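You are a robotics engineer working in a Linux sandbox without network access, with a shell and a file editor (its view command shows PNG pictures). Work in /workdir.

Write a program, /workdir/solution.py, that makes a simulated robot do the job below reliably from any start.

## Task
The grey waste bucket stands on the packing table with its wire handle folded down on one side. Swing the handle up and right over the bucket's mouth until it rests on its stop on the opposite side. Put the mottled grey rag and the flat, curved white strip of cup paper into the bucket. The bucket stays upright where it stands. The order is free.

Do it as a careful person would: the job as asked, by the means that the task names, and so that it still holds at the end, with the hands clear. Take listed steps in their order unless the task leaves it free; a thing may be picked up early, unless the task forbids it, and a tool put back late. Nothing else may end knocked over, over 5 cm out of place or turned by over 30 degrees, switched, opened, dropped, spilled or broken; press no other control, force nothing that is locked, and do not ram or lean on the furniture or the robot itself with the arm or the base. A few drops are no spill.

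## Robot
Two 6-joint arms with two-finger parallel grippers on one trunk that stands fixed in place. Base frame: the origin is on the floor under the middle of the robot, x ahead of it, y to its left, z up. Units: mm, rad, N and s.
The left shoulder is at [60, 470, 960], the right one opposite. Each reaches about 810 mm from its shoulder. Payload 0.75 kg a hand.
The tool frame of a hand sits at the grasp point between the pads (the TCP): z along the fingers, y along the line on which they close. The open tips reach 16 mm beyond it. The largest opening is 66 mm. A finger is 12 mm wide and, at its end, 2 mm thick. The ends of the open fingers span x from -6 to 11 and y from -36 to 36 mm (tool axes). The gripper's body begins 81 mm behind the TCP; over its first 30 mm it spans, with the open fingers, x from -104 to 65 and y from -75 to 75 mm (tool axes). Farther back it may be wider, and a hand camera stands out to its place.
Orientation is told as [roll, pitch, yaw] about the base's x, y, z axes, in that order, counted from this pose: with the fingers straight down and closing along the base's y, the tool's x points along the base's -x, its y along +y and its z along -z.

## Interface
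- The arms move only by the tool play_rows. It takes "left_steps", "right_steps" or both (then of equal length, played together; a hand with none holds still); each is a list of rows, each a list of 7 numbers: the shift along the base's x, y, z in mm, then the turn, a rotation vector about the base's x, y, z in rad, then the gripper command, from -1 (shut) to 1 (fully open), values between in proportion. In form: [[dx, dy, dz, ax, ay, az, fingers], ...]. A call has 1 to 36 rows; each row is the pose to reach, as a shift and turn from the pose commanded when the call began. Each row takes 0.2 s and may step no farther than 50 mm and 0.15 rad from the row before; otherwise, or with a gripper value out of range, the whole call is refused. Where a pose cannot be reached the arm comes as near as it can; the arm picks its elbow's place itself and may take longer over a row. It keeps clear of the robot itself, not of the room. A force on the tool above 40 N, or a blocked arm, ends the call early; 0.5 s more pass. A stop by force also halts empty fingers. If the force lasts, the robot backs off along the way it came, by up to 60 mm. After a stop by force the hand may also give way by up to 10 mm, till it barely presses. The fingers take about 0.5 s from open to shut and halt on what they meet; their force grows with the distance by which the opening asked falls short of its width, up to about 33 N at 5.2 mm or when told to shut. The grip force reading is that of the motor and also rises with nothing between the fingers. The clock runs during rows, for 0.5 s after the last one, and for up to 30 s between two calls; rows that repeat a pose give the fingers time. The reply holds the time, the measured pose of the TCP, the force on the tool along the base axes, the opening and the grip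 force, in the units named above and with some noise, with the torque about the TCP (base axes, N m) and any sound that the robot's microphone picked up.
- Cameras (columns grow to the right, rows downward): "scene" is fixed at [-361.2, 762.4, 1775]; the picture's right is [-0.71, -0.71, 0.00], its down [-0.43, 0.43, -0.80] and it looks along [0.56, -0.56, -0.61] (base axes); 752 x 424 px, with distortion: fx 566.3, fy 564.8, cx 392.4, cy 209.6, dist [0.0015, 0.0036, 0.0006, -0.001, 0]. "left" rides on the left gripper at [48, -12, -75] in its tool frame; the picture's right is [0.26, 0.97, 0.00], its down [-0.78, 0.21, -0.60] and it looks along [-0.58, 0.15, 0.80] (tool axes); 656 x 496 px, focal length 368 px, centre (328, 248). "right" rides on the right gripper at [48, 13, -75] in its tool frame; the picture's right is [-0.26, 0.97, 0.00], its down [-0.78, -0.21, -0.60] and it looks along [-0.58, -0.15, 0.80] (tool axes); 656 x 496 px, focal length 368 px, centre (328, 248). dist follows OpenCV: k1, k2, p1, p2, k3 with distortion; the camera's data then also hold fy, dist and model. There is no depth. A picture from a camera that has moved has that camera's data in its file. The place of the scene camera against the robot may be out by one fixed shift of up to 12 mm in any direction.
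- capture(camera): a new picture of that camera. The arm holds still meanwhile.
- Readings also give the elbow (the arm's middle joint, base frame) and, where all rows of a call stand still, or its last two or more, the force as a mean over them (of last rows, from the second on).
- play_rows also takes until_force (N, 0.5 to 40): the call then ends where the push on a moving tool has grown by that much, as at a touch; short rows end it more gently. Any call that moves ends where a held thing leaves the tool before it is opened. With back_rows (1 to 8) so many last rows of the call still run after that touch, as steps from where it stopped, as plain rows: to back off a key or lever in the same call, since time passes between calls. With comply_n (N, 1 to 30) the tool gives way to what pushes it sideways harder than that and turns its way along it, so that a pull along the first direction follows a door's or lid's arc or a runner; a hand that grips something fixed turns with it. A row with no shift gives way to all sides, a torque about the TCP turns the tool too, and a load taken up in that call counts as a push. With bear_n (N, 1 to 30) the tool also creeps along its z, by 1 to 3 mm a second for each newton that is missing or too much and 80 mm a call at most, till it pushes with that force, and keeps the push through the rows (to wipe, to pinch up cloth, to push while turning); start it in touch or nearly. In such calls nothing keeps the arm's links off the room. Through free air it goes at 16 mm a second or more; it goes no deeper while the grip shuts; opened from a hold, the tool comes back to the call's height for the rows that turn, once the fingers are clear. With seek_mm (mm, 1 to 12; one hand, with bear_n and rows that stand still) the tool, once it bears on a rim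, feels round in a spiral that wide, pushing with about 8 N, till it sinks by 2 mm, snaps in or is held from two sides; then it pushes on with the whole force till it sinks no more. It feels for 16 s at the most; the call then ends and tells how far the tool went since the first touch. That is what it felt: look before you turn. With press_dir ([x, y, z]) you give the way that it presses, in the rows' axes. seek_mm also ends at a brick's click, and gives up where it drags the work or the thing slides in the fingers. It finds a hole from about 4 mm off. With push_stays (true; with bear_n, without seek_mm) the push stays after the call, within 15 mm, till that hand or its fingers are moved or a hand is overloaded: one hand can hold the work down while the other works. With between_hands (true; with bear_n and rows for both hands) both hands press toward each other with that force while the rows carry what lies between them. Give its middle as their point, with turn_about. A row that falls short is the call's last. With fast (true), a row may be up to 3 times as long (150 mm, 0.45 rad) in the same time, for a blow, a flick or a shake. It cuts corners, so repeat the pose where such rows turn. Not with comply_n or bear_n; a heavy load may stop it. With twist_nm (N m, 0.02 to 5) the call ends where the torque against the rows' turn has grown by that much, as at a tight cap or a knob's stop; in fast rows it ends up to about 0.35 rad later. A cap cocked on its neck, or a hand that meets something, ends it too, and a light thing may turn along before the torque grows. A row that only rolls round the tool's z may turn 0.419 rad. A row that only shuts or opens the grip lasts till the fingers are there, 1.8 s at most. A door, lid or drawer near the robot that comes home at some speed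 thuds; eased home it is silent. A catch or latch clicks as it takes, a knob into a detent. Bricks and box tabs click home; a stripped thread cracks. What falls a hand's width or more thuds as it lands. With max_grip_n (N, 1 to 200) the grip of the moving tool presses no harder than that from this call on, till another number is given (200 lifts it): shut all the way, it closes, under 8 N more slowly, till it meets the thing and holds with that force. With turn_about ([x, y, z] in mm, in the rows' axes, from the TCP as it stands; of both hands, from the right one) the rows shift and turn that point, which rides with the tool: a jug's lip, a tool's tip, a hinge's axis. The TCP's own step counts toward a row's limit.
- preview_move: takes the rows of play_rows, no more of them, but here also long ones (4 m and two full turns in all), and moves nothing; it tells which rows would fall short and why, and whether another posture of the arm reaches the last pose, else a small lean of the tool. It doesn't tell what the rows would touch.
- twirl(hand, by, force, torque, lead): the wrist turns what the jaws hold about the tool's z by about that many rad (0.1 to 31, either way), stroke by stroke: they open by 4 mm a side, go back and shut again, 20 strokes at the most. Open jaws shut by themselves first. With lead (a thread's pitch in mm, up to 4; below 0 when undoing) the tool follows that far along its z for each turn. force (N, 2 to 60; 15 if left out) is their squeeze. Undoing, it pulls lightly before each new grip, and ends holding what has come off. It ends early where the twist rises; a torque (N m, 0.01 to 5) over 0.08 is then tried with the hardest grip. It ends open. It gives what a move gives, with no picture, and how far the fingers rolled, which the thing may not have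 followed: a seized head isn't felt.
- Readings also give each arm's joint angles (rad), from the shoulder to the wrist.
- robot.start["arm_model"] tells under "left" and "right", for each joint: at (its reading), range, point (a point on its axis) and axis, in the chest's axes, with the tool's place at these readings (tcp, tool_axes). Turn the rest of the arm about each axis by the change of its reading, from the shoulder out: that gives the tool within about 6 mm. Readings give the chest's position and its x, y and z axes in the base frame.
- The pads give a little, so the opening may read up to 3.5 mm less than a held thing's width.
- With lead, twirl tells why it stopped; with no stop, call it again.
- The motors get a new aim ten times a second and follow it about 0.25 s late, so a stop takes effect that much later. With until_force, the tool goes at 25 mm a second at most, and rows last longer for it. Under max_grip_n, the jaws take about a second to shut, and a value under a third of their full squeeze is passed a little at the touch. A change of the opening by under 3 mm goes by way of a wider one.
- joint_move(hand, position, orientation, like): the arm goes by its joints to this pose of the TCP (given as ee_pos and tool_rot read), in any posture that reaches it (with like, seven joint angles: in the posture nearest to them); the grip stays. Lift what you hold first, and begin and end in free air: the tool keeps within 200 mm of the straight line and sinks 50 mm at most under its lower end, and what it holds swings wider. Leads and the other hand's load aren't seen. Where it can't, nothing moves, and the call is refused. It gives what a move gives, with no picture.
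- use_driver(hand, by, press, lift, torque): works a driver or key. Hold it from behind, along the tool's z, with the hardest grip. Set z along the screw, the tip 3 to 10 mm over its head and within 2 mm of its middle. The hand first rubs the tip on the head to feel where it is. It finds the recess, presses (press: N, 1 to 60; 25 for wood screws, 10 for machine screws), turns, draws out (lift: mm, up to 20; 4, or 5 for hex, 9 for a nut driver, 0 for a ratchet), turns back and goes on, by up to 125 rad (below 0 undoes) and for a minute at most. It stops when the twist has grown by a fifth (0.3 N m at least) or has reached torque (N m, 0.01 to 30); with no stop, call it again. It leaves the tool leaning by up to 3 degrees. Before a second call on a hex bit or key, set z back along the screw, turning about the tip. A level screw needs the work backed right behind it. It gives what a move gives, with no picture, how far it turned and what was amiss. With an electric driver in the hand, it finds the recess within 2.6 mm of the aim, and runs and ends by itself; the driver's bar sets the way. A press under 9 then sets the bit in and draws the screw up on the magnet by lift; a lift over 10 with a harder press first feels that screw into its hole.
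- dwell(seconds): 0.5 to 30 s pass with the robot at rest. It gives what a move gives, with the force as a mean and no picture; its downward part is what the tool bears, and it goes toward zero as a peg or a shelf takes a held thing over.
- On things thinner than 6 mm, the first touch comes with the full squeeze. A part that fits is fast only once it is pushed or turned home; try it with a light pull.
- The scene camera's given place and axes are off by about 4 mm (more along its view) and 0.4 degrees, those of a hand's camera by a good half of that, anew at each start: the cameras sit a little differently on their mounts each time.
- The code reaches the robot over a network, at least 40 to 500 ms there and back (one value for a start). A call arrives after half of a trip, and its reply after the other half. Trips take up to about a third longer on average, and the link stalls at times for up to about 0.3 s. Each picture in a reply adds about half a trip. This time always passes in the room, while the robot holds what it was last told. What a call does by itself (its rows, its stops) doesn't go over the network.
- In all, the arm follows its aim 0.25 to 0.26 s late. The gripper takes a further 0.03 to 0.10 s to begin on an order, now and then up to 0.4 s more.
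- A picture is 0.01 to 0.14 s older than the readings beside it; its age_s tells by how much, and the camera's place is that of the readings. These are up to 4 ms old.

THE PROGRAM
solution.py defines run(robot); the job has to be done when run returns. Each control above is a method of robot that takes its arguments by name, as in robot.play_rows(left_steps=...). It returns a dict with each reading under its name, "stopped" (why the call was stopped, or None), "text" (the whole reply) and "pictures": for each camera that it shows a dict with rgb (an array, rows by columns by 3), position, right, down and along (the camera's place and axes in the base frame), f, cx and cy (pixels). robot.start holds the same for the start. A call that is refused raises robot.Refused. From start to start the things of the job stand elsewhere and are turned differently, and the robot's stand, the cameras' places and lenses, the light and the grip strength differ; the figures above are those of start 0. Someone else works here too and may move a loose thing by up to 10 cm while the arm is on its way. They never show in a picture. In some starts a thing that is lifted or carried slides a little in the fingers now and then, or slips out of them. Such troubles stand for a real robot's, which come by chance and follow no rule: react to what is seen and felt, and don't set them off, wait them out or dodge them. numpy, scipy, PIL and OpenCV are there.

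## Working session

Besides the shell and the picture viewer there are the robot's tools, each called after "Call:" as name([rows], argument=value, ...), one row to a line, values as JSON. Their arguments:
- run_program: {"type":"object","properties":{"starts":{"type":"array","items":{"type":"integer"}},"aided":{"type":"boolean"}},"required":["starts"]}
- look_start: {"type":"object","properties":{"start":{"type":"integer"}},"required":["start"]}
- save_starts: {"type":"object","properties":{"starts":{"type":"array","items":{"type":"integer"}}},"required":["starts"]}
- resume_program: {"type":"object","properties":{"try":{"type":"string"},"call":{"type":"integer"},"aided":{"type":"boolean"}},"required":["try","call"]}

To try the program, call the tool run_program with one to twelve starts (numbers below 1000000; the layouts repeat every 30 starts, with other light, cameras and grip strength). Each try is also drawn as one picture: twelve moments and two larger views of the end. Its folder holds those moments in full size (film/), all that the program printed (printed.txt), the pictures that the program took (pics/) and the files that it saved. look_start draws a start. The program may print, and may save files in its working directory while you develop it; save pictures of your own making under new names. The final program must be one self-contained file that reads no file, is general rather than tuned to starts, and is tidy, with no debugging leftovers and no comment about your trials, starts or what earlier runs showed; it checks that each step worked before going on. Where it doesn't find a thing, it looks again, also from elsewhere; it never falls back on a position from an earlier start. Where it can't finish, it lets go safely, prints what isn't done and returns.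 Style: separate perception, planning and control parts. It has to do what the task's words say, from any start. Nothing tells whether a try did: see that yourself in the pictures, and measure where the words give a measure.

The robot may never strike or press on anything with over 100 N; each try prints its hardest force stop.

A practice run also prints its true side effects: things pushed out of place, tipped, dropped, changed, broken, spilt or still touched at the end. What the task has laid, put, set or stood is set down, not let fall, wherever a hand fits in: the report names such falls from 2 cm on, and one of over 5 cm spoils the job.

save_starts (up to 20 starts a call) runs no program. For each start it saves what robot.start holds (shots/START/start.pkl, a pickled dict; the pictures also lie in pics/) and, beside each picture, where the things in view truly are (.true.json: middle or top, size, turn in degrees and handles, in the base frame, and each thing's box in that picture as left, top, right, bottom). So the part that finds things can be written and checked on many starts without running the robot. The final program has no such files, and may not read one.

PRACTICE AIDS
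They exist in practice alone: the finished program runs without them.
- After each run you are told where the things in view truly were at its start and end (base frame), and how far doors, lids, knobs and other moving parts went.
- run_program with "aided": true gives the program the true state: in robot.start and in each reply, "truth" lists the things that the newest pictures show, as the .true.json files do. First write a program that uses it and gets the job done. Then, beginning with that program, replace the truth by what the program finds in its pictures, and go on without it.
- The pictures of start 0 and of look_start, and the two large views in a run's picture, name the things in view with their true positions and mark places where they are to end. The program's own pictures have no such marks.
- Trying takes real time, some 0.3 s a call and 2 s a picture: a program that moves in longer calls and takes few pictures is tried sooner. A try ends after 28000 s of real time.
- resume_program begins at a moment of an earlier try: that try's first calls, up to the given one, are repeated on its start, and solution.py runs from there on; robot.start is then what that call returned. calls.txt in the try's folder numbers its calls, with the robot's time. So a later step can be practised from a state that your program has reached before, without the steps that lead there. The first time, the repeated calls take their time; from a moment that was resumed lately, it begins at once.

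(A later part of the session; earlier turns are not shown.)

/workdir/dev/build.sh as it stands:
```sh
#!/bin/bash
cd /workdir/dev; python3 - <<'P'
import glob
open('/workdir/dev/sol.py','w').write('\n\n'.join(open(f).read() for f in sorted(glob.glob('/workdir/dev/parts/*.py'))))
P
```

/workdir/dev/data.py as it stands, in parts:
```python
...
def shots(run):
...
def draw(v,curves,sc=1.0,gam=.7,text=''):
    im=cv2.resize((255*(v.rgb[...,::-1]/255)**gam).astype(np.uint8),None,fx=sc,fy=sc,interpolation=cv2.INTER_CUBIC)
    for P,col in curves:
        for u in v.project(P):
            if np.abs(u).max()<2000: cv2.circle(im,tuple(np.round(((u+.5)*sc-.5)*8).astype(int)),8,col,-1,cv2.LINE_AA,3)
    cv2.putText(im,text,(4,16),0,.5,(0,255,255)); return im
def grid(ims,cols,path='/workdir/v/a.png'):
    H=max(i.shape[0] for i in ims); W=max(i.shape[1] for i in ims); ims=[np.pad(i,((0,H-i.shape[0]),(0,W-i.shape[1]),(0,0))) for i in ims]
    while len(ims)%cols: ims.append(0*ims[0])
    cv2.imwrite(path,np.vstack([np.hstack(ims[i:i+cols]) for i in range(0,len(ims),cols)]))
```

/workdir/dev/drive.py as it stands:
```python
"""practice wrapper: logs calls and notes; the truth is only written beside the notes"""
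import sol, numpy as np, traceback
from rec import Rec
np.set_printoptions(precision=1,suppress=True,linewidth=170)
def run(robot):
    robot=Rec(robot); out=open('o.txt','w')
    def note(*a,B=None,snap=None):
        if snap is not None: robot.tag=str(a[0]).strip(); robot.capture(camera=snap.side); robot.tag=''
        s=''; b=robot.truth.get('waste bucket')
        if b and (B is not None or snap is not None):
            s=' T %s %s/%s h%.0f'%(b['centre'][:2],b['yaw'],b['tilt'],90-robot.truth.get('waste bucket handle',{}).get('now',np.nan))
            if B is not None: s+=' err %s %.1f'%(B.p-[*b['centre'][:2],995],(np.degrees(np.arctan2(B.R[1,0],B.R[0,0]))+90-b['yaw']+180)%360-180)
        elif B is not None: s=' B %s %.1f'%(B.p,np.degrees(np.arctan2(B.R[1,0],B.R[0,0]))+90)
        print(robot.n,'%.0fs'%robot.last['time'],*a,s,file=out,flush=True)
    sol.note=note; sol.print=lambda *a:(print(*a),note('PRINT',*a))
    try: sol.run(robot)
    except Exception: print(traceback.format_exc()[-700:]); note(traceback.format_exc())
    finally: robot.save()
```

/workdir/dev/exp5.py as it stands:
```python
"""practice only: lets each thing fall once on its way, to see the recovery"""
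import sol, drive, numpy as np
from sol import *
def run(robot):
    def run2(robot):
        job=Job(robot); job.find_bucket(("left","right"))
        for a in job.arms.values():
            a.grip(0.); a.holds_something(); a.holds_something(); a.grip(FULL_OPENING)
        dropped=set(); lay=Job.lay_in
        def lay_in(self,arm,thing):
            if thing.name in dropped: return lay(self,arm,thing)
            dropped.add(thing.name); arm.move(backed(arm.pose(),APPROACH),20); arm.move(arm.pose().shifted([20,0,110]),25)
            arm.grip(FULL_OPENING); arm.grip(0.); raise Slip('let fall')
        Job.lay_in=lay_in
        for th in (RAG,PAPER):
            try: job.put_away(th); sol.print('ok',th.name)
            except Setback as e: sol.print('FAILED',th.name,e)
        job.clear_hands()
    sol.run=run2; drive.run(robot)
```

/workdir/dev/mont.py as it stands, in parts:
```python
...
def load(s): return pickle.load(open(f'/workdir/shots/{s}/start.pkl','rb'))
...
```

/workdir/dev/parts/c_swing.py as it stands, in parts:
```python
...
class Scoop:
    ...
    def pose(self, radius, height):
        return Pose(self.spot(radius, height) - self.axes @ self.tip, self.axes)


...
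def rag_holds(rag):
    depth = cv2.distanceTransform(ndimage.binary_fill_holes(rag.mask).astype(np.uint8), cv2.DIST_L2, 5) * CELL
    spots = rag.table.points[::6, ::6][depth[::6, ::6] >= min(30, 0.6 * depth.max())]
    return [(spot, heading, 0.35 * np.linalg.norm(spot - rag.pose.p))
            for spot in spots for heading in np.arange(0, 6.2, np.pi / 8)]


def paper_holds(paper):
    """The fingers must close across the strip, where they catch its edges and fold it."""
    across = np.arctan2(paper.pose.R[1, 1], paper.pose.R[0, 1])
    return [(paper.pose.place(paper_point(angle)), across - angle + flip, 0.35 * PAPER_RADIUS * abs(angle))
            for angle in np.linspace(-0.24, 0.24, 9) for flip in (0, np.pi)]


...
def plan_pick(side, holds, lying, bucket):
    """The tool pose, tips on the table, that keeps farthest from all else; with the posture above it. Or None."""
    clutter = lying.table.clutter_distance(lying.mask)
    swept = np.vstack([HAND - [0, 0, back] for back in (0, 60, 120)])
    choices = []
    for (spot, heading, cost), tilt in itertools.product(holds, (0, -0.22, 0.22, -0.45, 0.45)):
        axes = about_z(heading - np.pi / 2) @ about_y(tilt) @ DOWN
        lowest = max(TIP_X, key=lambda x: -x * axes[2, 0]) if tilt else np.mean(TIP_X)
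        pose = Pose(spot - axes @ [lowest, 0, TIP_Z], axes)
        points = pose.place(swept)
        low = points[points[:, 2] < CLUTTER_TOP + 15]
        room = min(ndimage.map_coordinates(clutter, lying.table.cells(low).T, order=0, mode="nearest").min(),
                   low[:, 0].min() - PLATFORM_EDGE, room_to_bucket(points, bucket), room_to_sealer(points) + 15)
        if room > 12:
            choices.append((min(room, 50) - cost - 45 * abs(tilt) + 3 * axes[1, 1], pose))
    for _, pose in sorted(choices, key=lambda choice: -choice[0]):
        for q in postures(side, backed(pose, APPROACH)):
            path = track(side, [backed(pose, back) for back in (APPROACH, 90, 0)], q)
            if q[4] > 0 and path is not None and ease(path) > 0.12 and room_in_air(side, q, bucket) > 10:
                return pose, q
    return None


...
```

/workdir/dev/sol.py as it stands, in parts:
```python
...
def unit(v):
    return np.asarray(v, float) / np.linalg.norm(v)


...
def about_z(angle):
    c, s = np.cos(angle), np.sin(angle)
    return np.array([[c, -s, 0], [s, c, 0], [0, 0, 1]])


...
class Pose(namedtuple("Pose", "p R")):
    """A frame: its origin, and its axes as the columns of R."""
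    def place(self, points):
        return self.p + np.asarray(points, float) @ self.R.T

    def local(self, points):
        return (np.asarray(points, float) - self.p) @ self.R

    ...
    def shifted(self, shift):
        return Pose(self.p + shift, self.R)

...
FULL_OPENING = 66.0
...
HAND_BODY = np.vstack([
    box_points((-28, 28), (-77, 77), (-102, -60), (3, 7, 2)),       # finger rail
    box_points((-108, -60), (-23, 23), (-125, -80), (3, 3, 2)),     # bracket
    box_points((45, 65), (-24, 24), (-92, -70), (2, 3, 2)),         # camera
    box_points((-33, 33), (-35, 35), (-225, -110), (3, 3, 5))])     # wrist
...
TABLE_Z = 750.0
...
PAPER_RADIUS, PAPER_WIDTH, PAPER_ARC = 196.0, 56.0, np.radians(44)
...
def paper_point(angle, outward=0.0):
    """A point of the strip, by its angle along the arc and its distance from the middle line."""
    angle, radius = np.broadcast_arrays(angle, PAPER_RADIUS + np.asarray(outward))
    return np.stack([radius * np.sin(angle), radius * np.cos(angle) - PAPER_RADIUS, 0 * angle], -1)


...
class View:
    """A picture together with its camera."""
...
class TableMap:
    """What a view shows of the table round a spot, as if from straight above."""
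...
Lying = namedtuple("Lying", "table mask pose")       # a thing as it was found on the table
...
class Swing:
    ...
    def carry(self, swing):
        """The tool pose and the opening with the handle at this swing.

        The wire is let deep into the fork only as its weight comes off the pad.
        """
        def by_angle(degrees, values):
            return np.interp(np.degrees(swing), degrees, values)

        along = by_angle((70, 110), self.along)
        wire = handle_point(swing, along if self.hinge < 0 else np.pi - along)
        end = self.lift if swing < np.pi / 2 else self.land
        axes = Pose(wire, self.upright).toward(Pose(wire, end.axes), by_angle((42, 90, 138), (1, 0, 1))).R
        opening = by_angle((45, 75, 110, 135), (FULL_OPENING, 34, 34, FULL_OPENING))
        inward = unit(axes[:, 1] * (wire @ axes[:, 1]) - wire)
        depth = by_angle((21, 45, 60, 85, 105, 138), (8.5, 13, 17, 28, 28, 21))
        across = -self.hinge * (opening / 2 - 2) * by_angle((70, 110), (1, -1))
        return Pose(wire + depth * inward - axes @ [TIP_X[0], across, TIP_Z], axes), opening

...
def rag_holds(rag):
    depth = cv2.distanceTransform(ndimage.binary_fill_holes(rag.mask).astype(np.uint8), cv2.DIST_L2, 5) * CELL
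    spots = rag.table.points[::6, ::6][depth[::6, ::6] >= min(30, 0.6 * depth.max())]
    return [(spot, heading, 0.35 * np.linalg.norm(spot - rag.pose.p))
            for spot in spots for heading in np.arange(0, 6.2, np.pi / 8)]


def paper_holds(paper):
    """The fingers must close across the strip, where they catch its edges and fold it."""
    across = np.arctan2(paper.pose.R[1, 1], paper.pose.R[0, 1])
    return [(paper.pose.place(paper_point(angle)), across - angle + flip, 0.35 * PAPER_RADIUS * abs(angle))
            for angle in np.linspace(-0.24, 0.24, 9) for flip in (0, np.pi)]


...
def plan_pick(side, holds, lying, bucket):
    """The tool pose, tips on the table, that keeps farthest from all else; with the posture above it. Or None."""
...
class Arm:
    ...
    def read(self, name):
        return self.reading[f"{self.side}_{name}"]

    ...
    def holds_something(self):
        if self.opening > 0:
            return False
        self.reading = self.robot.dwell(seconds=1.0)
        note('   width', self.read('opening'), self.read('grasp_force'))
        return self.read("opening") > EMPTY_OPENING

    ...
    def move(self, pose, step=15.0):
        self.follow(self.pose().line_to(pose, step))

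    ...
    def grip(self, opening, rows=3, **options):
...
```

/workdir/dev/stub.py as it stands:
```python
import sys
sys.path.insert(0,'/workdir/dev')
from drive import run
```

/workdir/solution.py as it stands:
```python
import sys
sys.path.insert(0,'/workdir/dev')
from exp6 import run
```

```bash
cd /workdir/runs; for d in 017*; do echo $d; grep -E "swing |carry|sight" $d/o.txt | cut -c1-130 | tail -6; done
```

```text
017_start121
28 45s sight 0.80 jump [0.4 1.  0. ]  T [484.0, 94.0] 6.0/0 h20 err [0.5 2.9 0.9] 1.8
30 48s carry 46 [ 0.2 -2.9  1.6] [0.2 0.3 0.2] 66.2  T [487.0, 99.0] 5.0/0 h44
32 52s carry 70 [ 0.3 -2.  -1.5] [-0.3 -0.3 -0.3] 39.7  T [487.0, 99.0] 5.0/0 h65
34 55s carry 103 [ 2.2  0.5 -1.2] [-0.1  0.5  0.4] 33.8  T [487.0, 99.0] 5.0/0 h86
36 58s carry 136 [1.1 0.3 0.5] [ 0.1  0.2 -0.2] 63.4  T [487.0, 99.0] 5.0/0 h129
37 58s sight 0.88 jump [ 4.2  6.6 -2.8]  T [487.0, 99.0] 5.0/0 h129 err [ 1.7  4.5 -1.9] 3.0
017_start125
28 55s sight 0.74 jump [0.  0.5 0.2]  T [447.0, 41.0] 1.0/0 h18 err [-6.7  4.4 -0.5] 1.2
30 59s carry 46 [-0.3 -3.8  0.2] [ 0.2 -0.1  0.1] 65.9  T [447.0, 41.0] 1.0/0 h51
32 63s carry 70 [ 1.4 -2.4  0.2] [-0.2 -0.1 -0.5] 39.5  T [447.0, 41.0] 1.0/0 h71
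34 66s carry 103 [ 1.3  0.  -1.1] [0.1 0.4 0.3] 34.6  T [447.0, 41.0] 1.0/0 h90
36 69s carry 136 [ 1.1  0.5 -0.3] [-0.   0.1  0. ] 63.3  T [447.0, 41.0] 1.0/0 h132
37 69s sight 0.82 jump [-1.3  1.4 -4.4]  T [447.0, 41.0] 1.0/0 h132 err [-8.   5.8 -4.9] 1.4
017_start131
49 84s sight 0.85 jump [ 1.  -0.1  0.8]  T [454.0, 94.0] 84.0/0 h23 err [6.  5.2 0.3] 2.2
51 88s carry 46 [-0.5 -0.5 -1.3] [ 0.2 -0.1 -0.1] 66.1  T [454.0, 94.0] 84.0/0 h48
53 92s carry 70 [ 0.9 -3.2  0.5] [0.1 0.1 0.1] 39.5  T [442.0, 98.0] 76.0/0 h56
55 96s carry 103 [ 2.  -0.4 -0.7] [0.  0.3 0.1] 34.0  T [442.0, 98.0] 77.0/0 h79
57 99s carry 136 [0.3 0.5 1.1] [-0.   0.2 -0.2] 66.2  T [442.0, 98.0] 77.0/0 h114
58 99s sight 0.75 jump [-8.4  4.  -4.1]  T [442.0, 98.0] 77.0/0 h114 err [ 9.6  5.2 -3.9] 9.0
```

```bash
cd /workdir/runs; grep -E "swing |handle|sight|PRINT|over" 017_start131/o.txt | cut -c1-130; grep -h "handle -3" 017_start12*/o.txt; cd ../dev; cat > t36.py <<'E'
from data import *
S=[s for s in shots('017_start131') if s['n'] in (16,18,27,38,40,49,51,53)]
grid([draw(View(s['pic'],s['side']),[],0.55,0.8,'%d h%.0f'%(s['n'],np.degrees(s['swing']))) for s in S],4)
E
python3 t36.py
```

```text
2 3s over left [459.6  94.4 994.1]  T [456.0, 88.0] 83.0/0 h-3 err [3.6 6.4 0. ] 7.0
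4 9s over left [452.7  87.  993.2]  T [456.0, 88.0] 83.0/0 h-3 err [-3.3 -1.   0. ] 3.2
7 17s over right [455.   86.9 995.5]  T [456.0, 88.0] 83.0/0 h-3 err [-1.  -1.1  0. ] -0.0
9 23s over right [462.3  88.9 993.7]  T [456.0, 88.0] 83.0/0 h-3 err [6.3 0.9 0. ] -0.0
9 23s swing right -1 [40. 52. 32. 52.] 
11 29s sight 0.90 jump [4.5 7.9 3.4]  T [456.0, 88.0] 83.0/0 h-3 err [6.7 6.5 0.3] 0.7
11 29s    handle -3: 0.83 
13 33s sight 0.88 jump [-2.3  0.2 -0.5]  T [456.0, 88.0] 83.0/0 h-3 err [4.2 6.4 0.1] 1.1
16 37s sight 0.81 jump [-0.5 -0.1 -0.3]  T [456.0, 88.0] 83.0/0 h-3 err [ 3.6  6.2 -0.1] 1.2
18 39s sight 0.83 jump [-0.1  0.1 -0.7]  T [456.0, 88.0] 83.0/0 h-3 err [ 3.5  6.3 -0.7] 1.1
27 50s sight 0.87 jump [ 0.2  5.1 -0.3]  T [454.0, 94.0] 84.0/0 h-3 err [ 5.7  5.3 -0.9] -0.2
27 50s    handle -3: 0.46 
27 50s PRINT Handle: the wire slipped off the finger. 
31 57s over right [460.8  97.3 991. ]  T [454.0, 94.0] 84.0/0 h-3 err [6.8 3.3 0. ] -0.2
31 57s swing right -1 [40. 52. 40. 52.] 
33 64s sight 0.88 jump [-1.   2.5 -0.3]  T [454.0, 94.0] 84.0/0 h-3 err [ 6.1  5.7 -0.3] 2.5
33 64s    handle -3: 0.75 
35 67s sight 0.88 jump [-0.3 -0.4  0.1]  T [454.0, 94.0] 84.0/0 h-3 err [ 5.7  5.3 -0.1] 2.5
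38 71s sight 0.84 jump [-1.4  0.7 -0.4]  T [454.0, 94.0] 84.0/0 h-3 err [ 4.3  5.9 -0.4] 2.4
40 73s sight 0.87 jump [ 0.7 -0.5 -0.2]  T [454.0, 94.0] 84.0/0 h-3 err [ 5.   5.4 -0.6] 2.4
49 84s sight 0.85 jump [ 1.  -0.1  0.8]  T [454.0, 94.0] 84.0/0 h23 err [6.  5.2 0.3] 2.2
49 84s    handle -3: 0.00 
58 99s sight 0.75 jump [-8.4  4.  -4.1]  T [442.0, 98.0] 77.0/0 h114 err [ 9.6  5.2 -3.9] 9.0
12 28s    handle -3: 0.90 
28 45s    handle -3: 0.01 
12 34s    handle -3: 0.84 
28 55s    handle -3: 0.05 
```

View /workdir/v/a.png

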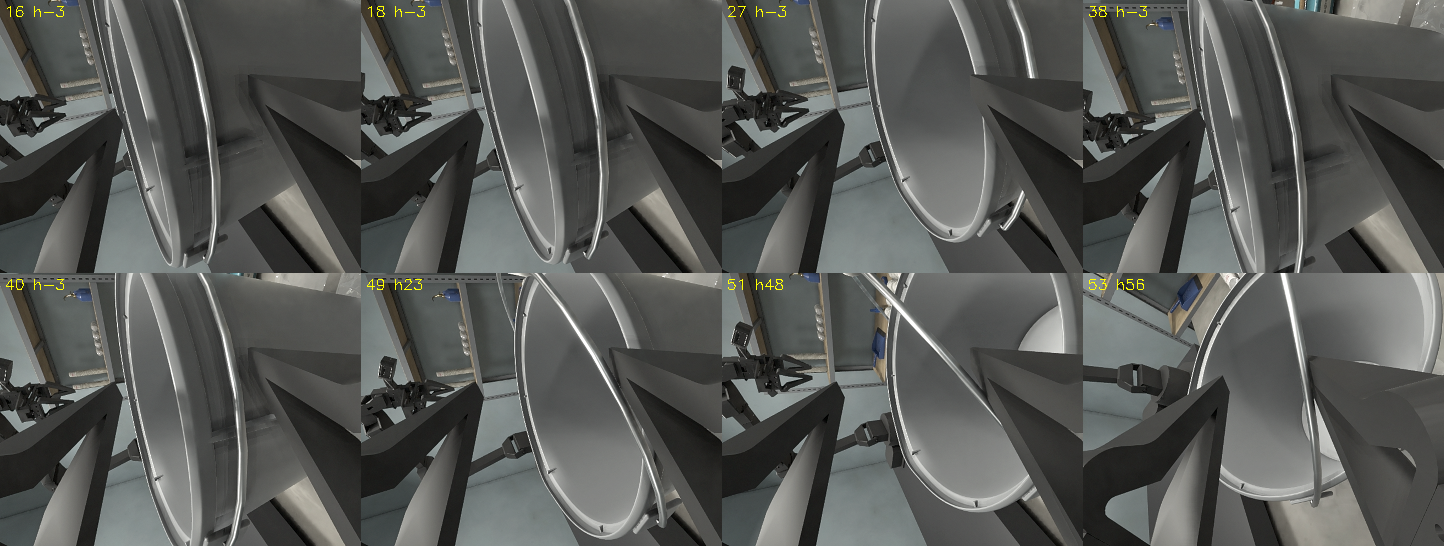

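```bash
cd /workdir/dev; sed -i 's/depth = by_angle((21, 45, 60, 85, 105, 138), (8.5, 13, 17, 28, 28, 21))/depth = by_angle((21, 45, 63, 86, 105, 138), (8.5, 11.5, 14, 28, 28, 21))/' parts/c_swing.py; ./build.sh; grep -n "depth = by_angle" sol.py; cat > t37.py <<'E'
import pickle,glob,numpy as np
first=True
for f in sorted(glob.glob('/workdir/runs/01[46]*/log.pkl')):
    L=pickle.load(open(f,'rb'))
    for i,l in enumerate(L):
        if l.get('call')=='play_rows' and 'bear_n' in l['args'] and 'left_steps' in l['args']:
            a,b,c=(L[i+k]['rep'] for k in (-1,0,1)); st=c['stopped'] or ''
            print(f.split('/')[-2][-3:],'z %.1f %.1f %.1f'%tuple(r['left_ee_pos'][2] for r in (a,b,c)),'Fz %.0f %.0f %.0f'%tuple(r['left_force'][2] for r in (a,b,c)),'dxy',np.round(np.array(c['left_ee_pos'][:2])-b['left_ee_pos'][:2],1),'open',c['left_opening'],'40N' if '40 N' in st else 'slip' if st else '')
            if '40 N' in st and first: first=False; txt=(b['text'][:420],c['text'][:520])
print(*txt,sep='\n---\n')
E
python3 t37.py
```

```text
910:        depth = by_angle((21, 45, 63, 86, 105, 138), (8.5, 11.5, 14, 28, 28, 21))
120 z 770.1 766.1 765.9 Fz 7 16 14 dxy [1.6 1.1] open 43.9 
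121 z 772.0 767.6 767.7 Fz 7 19 9 dxy [-0.1 -0.3] open 45.2 slip
124 z 769.6 765.3 765.4 Fz 6 15 1 dxy [-2.1 -2.3] open 46.2 slip
125 z 771.3 766.7 767.1 Fz 7 15 0 dxy [-1.1 -0.7] open 43.8 slip
126 z 771.6 766.3 766.2 Fz 6 16 15 dxy [ 0.2 -0.4] open 43.2 
126 z 769.6 765.3 765.6 Fz 6 18 0 dxy [-0.5 -0.6] open 46.0 slip
127 z 770.5 766.0 766.1 Fz 7 17 -2 dxy [-1.  -0.5] open 39.9 40N
128 z 772.1 766.3 766.1 Fz 7 16 14 dxy [-4.8 -4.2] open 43.3 
129 z 771.3 766.1 765.9 Fz 6 16 0 dxy [-2.5 -1.5] open 46.5 slip
124 z 770.0 765.3 765.2 Fz 8 16 4 dxy [-2.7 -2.9] open 45.1 slip
131 z 771.5 766.0 766.2 Fz 6 22 2 dxy [0.1 0. ] open 51.2 40N
132 z 770.5 766.4 766.2 Fz 5 18 21 dxy [ 1.1 -0.4] open 43.4 
133 z 768.4 766.3 765.9 Fz 7 4 2 dxy [-1.7 -0.9] open 42.5 
134 z 772.1 767.6 767.6 Fz 6 13 11 dxy [1.3 1.6] open 43.8 
136 z 770.6 765.7 765.7 Fz 7 16 20 dxy [-2.9 -2.7] open 43.1 
138 z 770.6 766.8 766.6 Fz 7 17 2 dxy [-3.2 -2.2] open 39.8 slip
139 z 770.2 766.3 766.4 Fz 7 19 2 dxy [-0.8 -0.5] open 45.9 slip
time: 138.9
left_ee_pos: [290.3, 296.1, 766.0]
left_tool_rot: [0.026, -0.005, 2.016]
left_force: [-0.3, 0.5, 16.7]
left_mean force: [0.54, -0.91, 11.55]
left_ft_torque: [-0.03, 0.7, -0.17]
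left_opening: 66.0
left_grasp_force: 0.0
left_joint angles: [0.632, 0.305, 0.0, 2.332, 0.042, 0.522, 2.611]
left_elbow: [178.0, 382.8, 1226.0]
right_ee_pos: [288.3, -121.0, 1327.5]
right_tool_rot: [1.096, 0.688, -0.222]
right_force
---
time: 139.9
left_ee_pos: [289.3, 295.6, 766.1]
left_tool_rot: [0.03, -0.007, 2.021]
left_force: [-2.8, 1.0, -1.9]
left_mean force: [-1.21, 0.03, 16.72]
left_ft_torque: [-0.2, -0.33, -0.05]
left_opening: 39.9
left_grasp_force: 0.2
left_joint angles: [0.634, 0.304, 0.0, 2.332, 0.047, 0.524, 2.611]
left_elbow: [178.7, 377.4, 1227.3]
right_ee_pos: [288.3, -121.0, 1327.5]
right_tool_rot: [1.096, 0.688, -0.222]
right_force: [2.9, 3.1, 5.0]
right_mean force: [-4.96, -3.94, -5.08]
right_ft_torque: [-0.16, 0.03, 0.1]
right_
```

```bash
cd /workdir/dev; cat > t38.py <<'E'
from data import *
import sol,time,sys
sol.note=lambda *a,**k:None
def table_for(run,n,spot):
    s=[s for s in shots(run) if s['n']==n][0]
    return TableMap(View(s['pic'],s['side']),s['B'],np.array([*spot,750.])),s['B']
def show(t,B,kind,xs,ys):
    print(kind,'bucket',B.p[:2],'cols y',ys[0],'..',ys[-1]); T=[]
    for x in xs:
        row=''
        for y in ys:
            p=np.array([x,y,750.])
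            if np.linalg.norm(p[:2]-B.p[:2])<140: row+=' o'; continue
            t0=time.time()
            if kind=='rag':
                L=Lying(t,np.linalg.norm(t.points-p,axis=-1)<55,Pose(p,np.eye(3)))
                ok=any(plan_pick(s,rag_holds(L),L,B) for s in ('right','left')); row+=' #' if ok else ' .'
            else:
                k=0
                for a in (0.5,1.3,2.1,2.9):
                    P=Pose(p,about_z(a-np.pi/2)); loc=P.local(t.points)
                    L=Lying(t,(abs(loc[...,0])<80)&(abs(loc[...,1])<30),P)
                    k+=any(plan_pick(s,paper_holds(L),L,B) for s in ('left','right'))
                row+=' %d'%k
            T.append(time.time()-t0)
        print(x,row)
    print('time',np.mean(T),np.max(T))
t,B=table_for('014_start127',45,(320,-240)); show(t,B,'rag',range(400,199,-40),range(-300,61,30))
n=[s['n'] for s in shots('014_start127') if 74<s['n']<79 and s['side']=='left'][0]
t,B=table_for('014_start127',n,(320,240)); show(t,B,'paper',range(400,199,-40),range(60,401,30))
E
time python3 t38.py
```

```text
rag bucket [434.  54.] cols y -300 .. 60
400  # # . # # # . . o o o o o
360  # . . # # # # . o o o o o
320  # # # # # # # # # . o o o
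280  # # # # # # # # # . . . .
240  # # # # # # . . . . . . .
200  # . # . . . . . . . . . .
time 0.13742023981534518 0.239793062210083
paper bucket [434.  54.] cols y 60 .. 390
400  o o o o o 0 1 1 1 1 0 0
360  o o o o 0 2 2 2 2 1 1 1
320  o o o 0 0 2 3 4 4 4 3 3
280  0 0 0 1 2 3 4 4 4 2 4 4
240  0 0 0 1 1 2 1 3 2 3 4 4
200  0 0 0 0 0 1 1 0 0 1 2 1
time 0.062097473939259844 0.08762359619140625
real	0m13.604s
user	0m13.361s
sys	0m0.156s
```

```bash
cd /workdir/dev; python3 - <<'E'
p='parts/c_swing.py'; s=open(p).read()
s=s.replace('''    spots = rag.table.points[::6, ::6][depth[::6, ::6] >= min(30, 0.6 * depth.max())]
    return [(spot, heading, 0.35 * np.linalg.norm(spot - rag.pose.p))
            for spot in spots for heading in np.arange(0, 6.2, np.pi / 8)]
''','''    spots, depth = rag.table.points[::6, ::6], depth[::6, ::6]
    usable = depth >= min(16, 0.6 * depth.max())
    costs = 0.35 * np.linalg.norm(spots - rag.pose.p, axis=-1) + 1.5 * np.maximum(0, 30 - depth)
    return [(spot, heading, cost)
            for spot, cost in zip(spots[usable], costs[usable]) for heading in np.arange(0, 6.2, np.pi / 8)]
''')
s=s.replace('''    return [(paper.pose.place(paper_point(angle)), across - angle + flip, 0.35 * PAPER_RADIUS * abs(angle))
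            for angle in np.linspace(-0.24, 0.24, 9) for flip in (0, np.pi)]
''','''    return [(paper.pose.place(paper_point(angle)), across - angle + flip, 50 * abs(angle) + 150 * angle ** 2)
            for angle in np.linspace(-0.3, 0.3, 11) for flip in (0, np.pi)]
''')
s=s.replace("itertools.product(holds, (0, -0.22, 0.22, -0.45, 0.45))","itertools.product(holds, 0.225 * np.arange(-3, 4))")
s=s.replace("        if room > 12:\n","        if room > 12 and pose.place(HAND_BODY)[:, 2].min() > TABLE_Z + 25:\n")
open(p,'w').write(s)
E
./build.sh; time python3 t38.py; sed 's/from drive/from exp5/' stub.py > ../solution.py
python3 - <<'E'
s=open('/workdir/dev/exp5.py').read()
s=s.replace("""        for a in job.arms.values():
            a.grip(0.); a.holds_something(); a.holds_something(); a.grip(FULL_OPENING)
""","")
s=s.replace("arm.move(arm.pose().shifted([20,0,110]),25)","arm.move(arm.pose().shifted([0,0,200]),25); d=arm.pose().p-self.bucket.p; d[2]=0; arm.move(arm.pose().shifted((215-np.linalg.norm(d))*unit(d)),25)")
open('/workdir/dev/exp5.py','w').write(s)
E
```

```text
rag bucket [434.  54.] cols y -300 .. 60
400  # # # # # # # . o o o o o
360  # # # # # # # # o o o o o
320  # # # # # # # # # # o o o
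280  # # # # # # # # # # . . .
240  # # # # # # # # . . . . .
200  # # # . # . . . . . . . .
time 0.39219657824589654 0.7335922718048096
paper bucket [434.  54.] cols y 60 .. 390
400  o o o o o 0 1 1 1 2 1 1
360  o o o o 0 2 2 3 3 1 1 1
320  o o o 0 0 2 3 4 4 4 4 4
280  0 0 0 1 2 3 4 4 4 2 4 4
240  0 0 0 1 1 3 2 3 2 3 4 4
200  0 0 0 0 0 1 1 0 1 1 2 1
time 0.09729108810424805 0.13902044296264648
real	0m32.378s
user	0m32.072s
sys	0m0.191s
```

Call:
run_program(starts=[140,141,142], aided=true)

```text
start 140: the program ran to its end; ended at 241 s after 121 calls; force stops 0; side effects: none; picture: runs/018_start140/film.png
truly, at the start (base frame, mm): waste bucket handle middle [306.0, -27.0, 988.0], turned to 93.0 degrees (shut 93.0, open -93.0); cotton rag middle [310.0, -270.0, 753.0], its own corners [[229.0, -219.0, 751.0], [257.0, -357.0, 751.0], [388.0, -318.0, 756.0], [361.0, -184.0, 752.0]], 93% lying open; waste bucket middle [435.0, 3.0, 883.0], turned -77.0 degrees; paper cup blank middle [330.0, 250.0, 750.0], its own corners [[267.0, 285.0, 750.0], [334.0, 178.0, 750.0], [389.0, 188.0, 750.0], [300.0, 330.0, 750.0]], 100% lying open; top cup middle [480.0, -420.0, 876.0], turned -90.0 degrees; top cup middle [475.0, -330.0, 876.0], turned -23.0 degrees; counted cup stack middle [480.0, -420.0, 823.0], turned -90.0 degrees; counted cup stack middle [475.0, -330.0, 823.0], turned -23.0 degrees; top cup middle [580.0, -415.0, 876.0], turned 111.0 degrees; top cup middle [485.0, -240.0, 876.0], turned 44.0 degrees; top cup middle [575.0, -320.0, 876.0], turned 178.0 degrees; counted cup stack middle [580.0, -415.0, 823.0], turned 111.0 degrees; cup scale tare button middle [464.0, 365.0, 769.0], slid to -0.0 (shut 0.0, open 2.0); counted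 cup stack middle [485.0, -240.0, 823.0], turned 44.0 degrees
truly, at the end (base frame, mm): waste bucket handle middle [306.0, -27.0, 988.0], turned to 93.0 degrees (shut 93.0, open -93.0); waste bucket middle [435.0, 3.0, 883.0], turned -77.0 degrees; paper cup blank middle [368.0, 170.0, 960.0], its own corners [[321.0, 171.0, 912.0], [370.0, 119.0, 1005.0], [420.0, 139.0, 1019.0], [342.0, 215.0, 896.0]], 66% lying open; top cup middle [480.0, -420.0, 876.0], turned -90.0 degrees; top cup middle [475.0, -330.0, 876.0], turned -23.0 degrees; counted cup stack middle [480.0, -420.0, 823.0], turned -90.0 degrees; counted cup stack middle [475.0, -330.0, 823.0], turned -23.0 degrees; top cup middle [580.0, -415.0, 876.0], turned 111.0 degrees; top cup middle [485.0, -240.0, 876.0], turned 44.0 degrees; top cup middle [575.0, -320.0, 876.0], turned 178.0 degrees; counted cup stack middle [580.0, -415.0, 823.0], turned 111.0 degrees; cup scale tare button middle [464.0, 365.0, 769.0], slid to -0.0 (shut 0.0, open 2.0); counted cup stack middle [485.0, -240.0, 823.0], turned 44.0 degrees; counted cup stack middle [575.0, -320.0, 823.0], turned 178.0 degrees
truly, parts that move: waste bucket handle turns from 93 (shut) to -93 (open) degrees: 93 at the start, 93 to 93 on the way, 93 at the end; cup scale tare button slides from 0 (shut) to 2 (open) mm: -0 at the start, -0 to -0 on the way, -0 at the end; sealer arm turns from 24 (shut) to 0 (open) degrees: 24 at the start, 24 to 24 on the way, 24 at the end; sealer timer dial turns from 0 (shut) to 245 (open) degrees: 105 at the start, 105 to 105 on the way, 105 at the end
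Rag: let fall.
ok rag
Paper strip: let fall.
FAILED paper strip it was not found within reach

start 141: the program ran to its end; ended at 360 s after 209 calls; force stops 1, the hardest at 40 N; side effects: none; picture: runs/018_start141/film.png
truly, at the start (base frame, mm): waste bucket handle middle [543.0, 34.0, 989.0], turned to 93.0 degrees (shut 93.0, open -93.0); cotton rag middle [260.0, -220.0, 753.0], its own corners [[179.0, -169.0, 751.0], [207.0, -307.0, 751.0], [338.0, -268.0, 756.0], [311.0, -134.0, 752.0]], 93% lying open; waste bucket middle [411.0, 50.0, 883.0], turned 83.0 degrees; paper cup blank middle [280.0, 300.0, 750.0], its own corners [[217.0, 335.0, 750.0], [284.0, 228.0, 750.0], [339.0, 238.0, 750.0], [250.0, 380.0, 750.0]], 100% lying open; top cup middle [430.0, -370.0, 876.0], turned -90.0 degrees; top cup middle [425.0, -280.0, 876.0], turned -23.0 degrees; counted cup stack middle [430.0, -370.0, 823.0], turned -90.0 degrees; top cup middle [530.0, -365.0, 876.0], turned 111.0 degrees; counted cup stack middle [425.0, -280.0, 823.0], turned -23.0 degrees; top cup middle [525.0, -270.0, 876.0], turned 178.0 degrees; cup scale tare button middle [414.0, 415.0, 769.0], slid to -0.0 (shut 0.0, open 2.0); counted cup stack middle [530.0, -365.0, 823.0], turned 111.0 degrees; top cup middle [435.0, -190.0, 876.0], turned 44.0 degrees; sealer arm middle [585.0, 300.0, 880.0], turned to 24.0 degrees (shut 24.0, open 0.0); sealer timer dial middle [414.0, 314.0, 771.0], turned to 105.0 degrees (shut 0.0, open 245.0); cup scale middle [500.0, 470.0, 759.0], turned -90.0 degrees
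truly, at the end (base frame, mm): waste bucket handle middle [543.0, 34.0, 989.0], turned to 93.0 degrees (shut 93.0, open -93.0); cotton rag middle [449.0, 88.0, 771.0], its own corners [[502.0, 62.0, 755.0], [502.0, 93.0, 770.0], [467.0, 120.0, 756.0], [392.0, 59.0, 758.0]], 33% lying open; waste bucket middle [411.0, 50.0, 883.0], turned 83.0 degrees; paper cup blank middle [391.0, 56.0, 766.0], its own corners [[394.0, 119.0, 787.0], [438.0, 10.0, 786.0], [410.0, -26.0, 759.0], [348.0, 127.0, 760.0]], 84% lying open; top cup middle [430.0, -370.0, 876.0], turned -90.0 degrees; top cup middle [425.0, -280.0, 876.0], turned -23.0 degrees; counted cup stack middle [430.0, -370.0, 823.0], turned -90.0 degrees; top cup middle [530.0, -365.0, 876.0], turned 111.0 degrees; counted cup stack middle [425.0, -280.0, 823.0], turned -23.0 degrees; top cup middle [525.0, -270.0, 876.0], turned 178.0 degrees; cup scale tare button middle [414.0, 415.0, 769.0], slid to -0.0 (shut 0.0, open 2.0); counted cup stack middle [530.0, -365.0, 823.0], turned 111.0 degrees; top cup middle [435.0, -190.0, 876.0], turned 44.0 degrees; sealer arm middle [585.0, 300.0, 880.0], turned to 24.0 degrees (shut 24.0, open 0.0); sealer timer dial middle [414.0, 314.0, 771.0], turned to 105.0 degrees (shut 0.0, open 245.0); counted cup stack middle [525.0, -270.0, 823.0], turned 178.0 degrees
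truly, parts that move: waste bucket handle turns from 93 (shut) to -93 (open) degrees: 93 at the start, 93 to 93 on the way, 93 at the end; cup scale tare button slides from 0 (shut) to 2 (open) mm: -0 at the start, -0 to -0 on the way, -0 at the end; sealer arm turns from 24 (shut) to 0 (open) degrees: 24 at the start, 24 to 24 on the way, 24 at the end; sealer timer dial turns from 0 (shut) to 245 (open) degrees: 105 at the start, 105 to 105 on the way, 105 at the end; hand wheel turns from 0 (shut) to 360 (open) degrees: 0 at the start, 0 to 0 on the way, 0 at the end
Rag: let fall.
ok rag
Paper strip: let fall.
Paper strip: it is no longer where it lay.
Paper strip: it is no longer where it lay.
Paper strip: it is no longer where it lay.
ok paper strip

start 142: the program ran to its end; ended at 215 s after 121 calls; force stops 1, the hardest at 40 N; side effects: none; picture: runs/018_start142/film.png
truly, at the start (base frame, mm): waste bucket handle middle [544.0, 44.0, 989.0], turned to 93.0 degrees (shut 93.0, open -93.0); cotton rag middle [260.0, -220.0, 753.0], its own corners [[179.0, -169.0, 751.0], [207.0, -307.0, 751.0], [338.0, -268.0, 756.0], [311.0, -134.0, 752.0]], 93% lying open; waste bucket middle [413.0, 66.0, 883.0], turned 80.0 degrees; paper cup blank middle [280.0, 300.0, 750.0], its own corners [[217.0, 335.0, 750.0], [284.0, 228.0, 750.0], [339.0, 238.0, 750.0], [250.0, 380.0, 750.0]], 100% lying open; top cup middle [430.0, -370.0, 876.0], turned -90.0 degrees; top cup middle [425.0, -280.0, 876.0], turned -23.0 degrees; counted cup stack middle [430.0, -370.0, 823.0], turned -90.0 degrees; top cup middle [530.0, -365.0, 876.0], turned 111.0 degrees; counted cup stack middle [425.0, -280.0, 823.0], turned -23.0 degrees; top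 cup middle [525.0, -270.0, 876.0], turned 178.0 degrees; cup scale tare button middle [414.0, 415.0, 769.0], slid to -0.0 (shut 0.0, open 2.0); counted cup stack middle [530.0, -365.0, 823.0], turned 111.0 degrees; top cup middle [435.0, -190.0, 876.0], turned 44.0 degrees; sealer timer dial middle [414.0, 314.0, 771.0], turned to 105.0 degrees (shut 0.0, open 245.0); sealer arm middle [585.0, 300.0, 880.0], turned to 24.0 degrees (shut 24.0, open 0.0); counted cup stack middle [525.0, -270.0, 823.0], turned 178.0 degrees
truly, at the end (base frame, mm): waste bucket handle middle [544.0, 44.0, 989.0], turned to 93.0 degrees (shut 93.0, open -93.0); cotton rag middle [427.0, 127.0, 771.0], its own corners [[462.0, 122.0, 756.0], [460.0, 149.0, 778.0], [373.0, 160.0, 785.0], [411.0, 129.0, 755.0]], 32% lying open; waste bucket middle [413.0, 66.0, 883.0], turned 80.0 degrees; paper cup blank middle [341.0, 220.0, 936.0], its own corners [[305.0, 247.0, 884.0], [312.0, 215.0, 998.0], [358.0, 188.0, 1012.0], [349.0, 232.0, 854.0]], 29% lying open; top cup middle [430.0, -370.0, 876.0], turned -90.0 degrees; top cup middle [425.0, -280.0, 876.0], turned -23.0 degrees; counted cup stack middle [430.0, -370.0, 823.0], turned -90.0 degrees; top cup middle [530.0, -365.0, 876.0], turned 111.0 degrees; counted cup stack middle [425.0, -280.0, 823.0], turned -23.0 degrees; top cup middle [525.0, -270.0, 876.0], turned 178.0 degrees; counted cup stack middle [530.0, -365.0, 823.0], turned 111.0 degrees; top cup middle [435.0, -190.0, 876.0], turned 44.0 degrees; sealer arm middle [585.0, 300.0, 880.0], turned to 24.0 degrees (shut 24.0, open 0.0); cup scale middle [500.0, 470.0, 759.0], turned -90.0 degrees; counted cup stack middle [525.0, -270.0, 823.0], turned 178.0 degrees
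truly, parts that move: waste bucket handle turns from 93 (shut) to -93 (open) degrees: 93 at the start, 93 to 93 on the way, 93 at the end; cup scale tare button slides from 0 (shut) to 2 (open) mm: -0 at the start, -0 to -0 on the way, -0 at the end; sealer timer dial turns from 0 (shut) to 245 (open) degrees: 105 at the start, 105 to 105 on the way, 105 at the end; sealer arm turns from 24 (shut) to 0 (open) degrees: 24 at the start, 24 to 24 on the way, 24 at the end
Rag: let fall.
ok rag
Paper strip: let fall.
FAILED paper strip it was not found within reach
```

```bash
cd /workdir/dev; for s in 140 142; do grep -E "PRINT|pick| at |no room" ../runs/018_start$s/o.txt | cut -c1-150; done; grep -E "PRINT|pick|band|no room" ../runs/018_start141/o.txt | cut -c1-150 | tail -24; ls ../runs/018_start140/film | tail -4; cat > t39.py <<'E'
from data import *
ims=[]
for run in ('018_start140','018_start142'):
    fs=sorted(glob.glob(f'/workdir/runs/{run}/film/*'))
    S=shots(run); k=max(i for i,s in enumerate(S) if s['tag']=='at')
    for s in S[k+1:k+6:2]:
        ims.append(draw(View(s['pic'],s['side']),[],0.6,0.9,'%s %d'%(run[-3:],s['n']))); print(s['n'],s['truth']['paper cup blank']['centre'])
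    im=cv2.imread(fs[min(11,len(fs)-1)]); ims.append(cv2.resize(im,(394,int(394*im.shape[0]/im.shape[1]))))
grid(ims,4)
E
python3 t39.py
```

```text
12 28s pick rag [ 309.  -254.5  750. ] [ 307.8 -261.8  766. ] [ 0.  0. -1.] [0.7 0.7 0. ] 
29 59s PRINT Rag: let fall. 
30 59s    at [ 337.6 -194.  1153.1]  T [435.0, 3.0] -77.0/0 h-3
42 87s pick rag [ 338.1 -191.2  750. ] [ 330.1 -199.7  766.5] [ 0.1  0.2 -1. ] [ 0.9 -0.4  0. ] 
70 146s PRINT ok rag 
74 156s pick paper strip [330.7 249.3 753.7] [322.8 261.2 769.7] [ 0.  0. -1.] [-0.8 -0.6  0. ] 
92 189s PRINT Paper strip: let fall. 
93 189s    at [ 356.2  201.2 1158.1]  T [435.0, 3.0] -77.0/0 h-3
110 220s no room [556.3 246.9 750. ] 
119 236s PRINT FAILED paper strip it was not found within reach 
14 29s pick rag [ 263.5 -205.8  750. ] [ 295.  -214.3  766. ] [ 0.  0. -1.] [0.9 0.4 0. ] 
31 59s PRINT Rag: let fall. 
32 59s    at [ 328.6 -130.3 1151.7]  T [413.0, 66.0] 80.0/0 h-3
43 79s pick rag [ 329.1 -128.4  750. ] [ 330.3 -139.9  766.5] [ 0.2  0.1 -1. ] [ 0.4 -0.9  0. ] 
71 134s PRINT ok rag 
74 140s pick paper strip [286.5 302.5 753. ] [285.2 304.7 769. ] [ 0.  0. -1.] [-0.9 -0.5  0. ] 
84 152s    STOP stopped in row 1 (left hand): the force on the tool passed its limit at 40 N (the readings [-3.2, 1.2, -0.8] 
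92 170s PRINT Paper strip: let fall. 
93 170s    at [ 319.3  256.9 1157.8]  T [413.0, 66.0] 80.0/0 h-3
119 211s PRINT FAILED paper strip it was not found within reach 
29 54s PRINT Rag: let fall. 
41 74s pick rag [ 295.7 -129.6  750. ] [ 294.1 -139.7  766.5] [ 0.1  0.2 -1. ] [ 0.9 -0.4  0. ] 
70 125s PRINT ok rag 
73 131s pick paper strip [283.7 300.1 751.8] [288.5 292.2 767.8] [ 0.  0. -1.] [-0.9 -0.5  0. ] 
91 158s PRINT Paper strip: let fall. 
103 179s no room [377.7 298.2 750. ] 
105 182s no room [368.8 303.1 750. ] 
110 190s pick paper strip [364.3 292.9 750. ] [349.3 328.4 766.1] [ 0.1 -0.4 -0.9] [-0.9 -0.3  0. ] 
116 196s    band 1976.0 19.278066109937434 
116 196s PRINT Paper strip: it is no longer where it lay. 
132 225s pick paper strip [364.6 292.2 750. ] [349.9 327.9 766.1] [ 0.1 -0.4 -0.9] [-1.  -0.3  0. ] 
138 231s    band 1988.0 19.441081187608425 
138 231s PRINT Paper strip: it is no longer where it lay. 
154 260s pick paper strip [372.4 294.9 750. ] [351.5 326.3 766. ] [ 0.  0. -1.] [-0.8 -0.6  0. ] 
156 262s    band 1772.0 18.325569460116988 
158 265s    band 1756.0 17.387660872884155 
160 267s    band 1636.0 18.52398804732637 
160 267s PRINT Paper strip: it is no longer where it lay. 
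175 292s no room [377.5 299.3 750. ] 
178 298s pick paper strip [371.9 294.5 750. ] [351.  325.9 766. ] [ 0.  0. -1.] [-0.8 -0.6  0. ] 
180 300s    band 1664.0 16.44615529504963 
182 303s    band 1736.0 17.078824217242765 
184 305s    band 1496.0 16.65227323512318 
207 354s PRINT ok paper strip 
08_156s.png
09_187s.png
10_209s.png
11_241s.png
98 [368.0, 170.0, 960.0]
104 [368.0, 170.0, 960.0]
108 [368.0, 170.0, 960.0]
98 [341.0, 220.0, 936.0]
104 [341.0, 220.0, 936.0]
108 [341.0, 220.0, 936.0]
```

View /workdir/v/a.png

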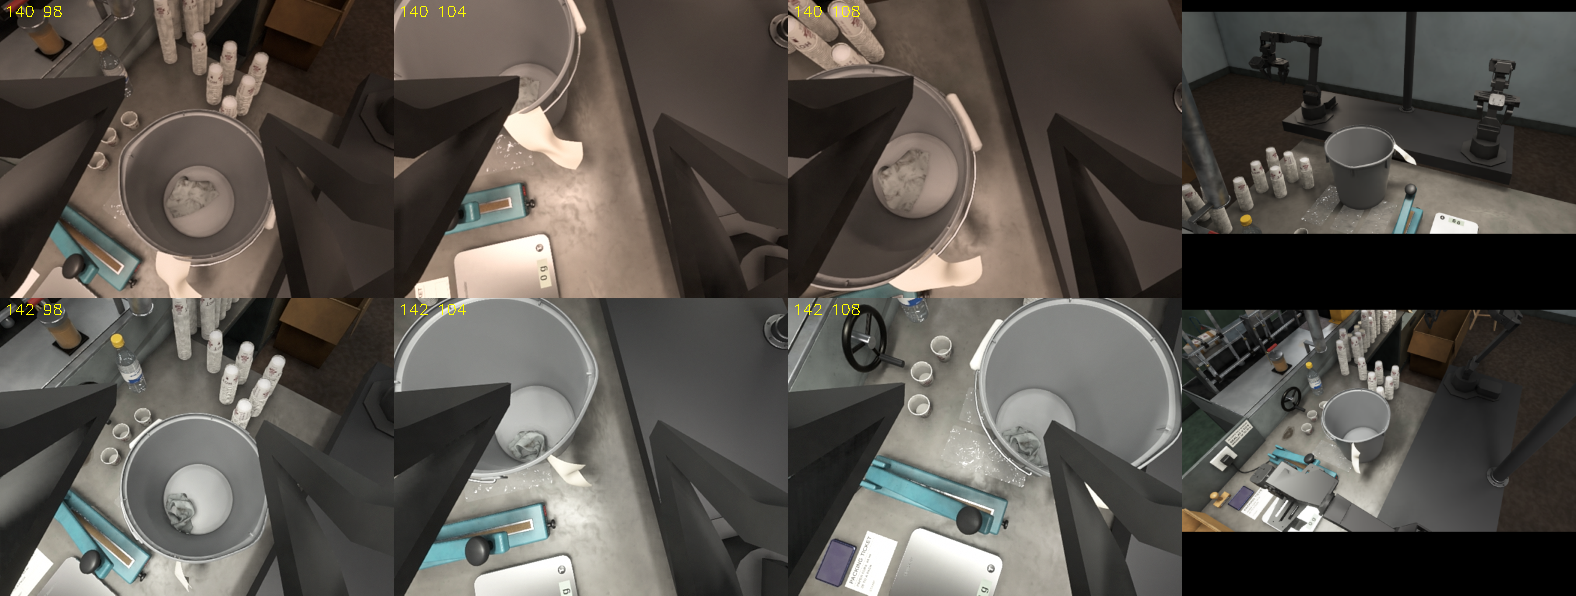

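```bash
cd /workdir/dev; ls parts; wc -l parts/*; cat release.py; cat build.sh
```

```text
a_base.py
b_see.py
c_swing.py
d_arm.py
e_job.py
  210 parts/a_base.py
  538 parts/b_see.py
  274 parts/c_swing.py
  187 parts/d_arm.py
  306 parts/e_job.py
 1515 total
import re,subprocess
subprocess.run(['bash','/workdir/dev/build.sh'])
L=[l for l in open('/workdir/dev/sol.py').read().split('\n') if not re.match(r'\s*(note\(|jump = )',l)]
out=[]
for i,l in enumerate(L):
    if 'as setback:' in l:
        ind=len(l)-len(l.lstrip()); body=[]
        for m in L[i+1:]:
            if m.strip() and len(m)-len(m.lstrip())<=ind: break
            body.append(m)
        if not any('setback' in m for m in body): l=l.replace(' as setback','')
    out.append(l)
open('/workdir/solution.py','w').write('\n'.join(out))
#!/bin/bash
cd /workdir/dev; python3 - <<'P'
import glob
open('/workdir/dev/sol.py','w').write('\n\n'.join(open(f).read() for f in sorted(glob.glob('/workdir/dev/parts/*.py'))))
P
```

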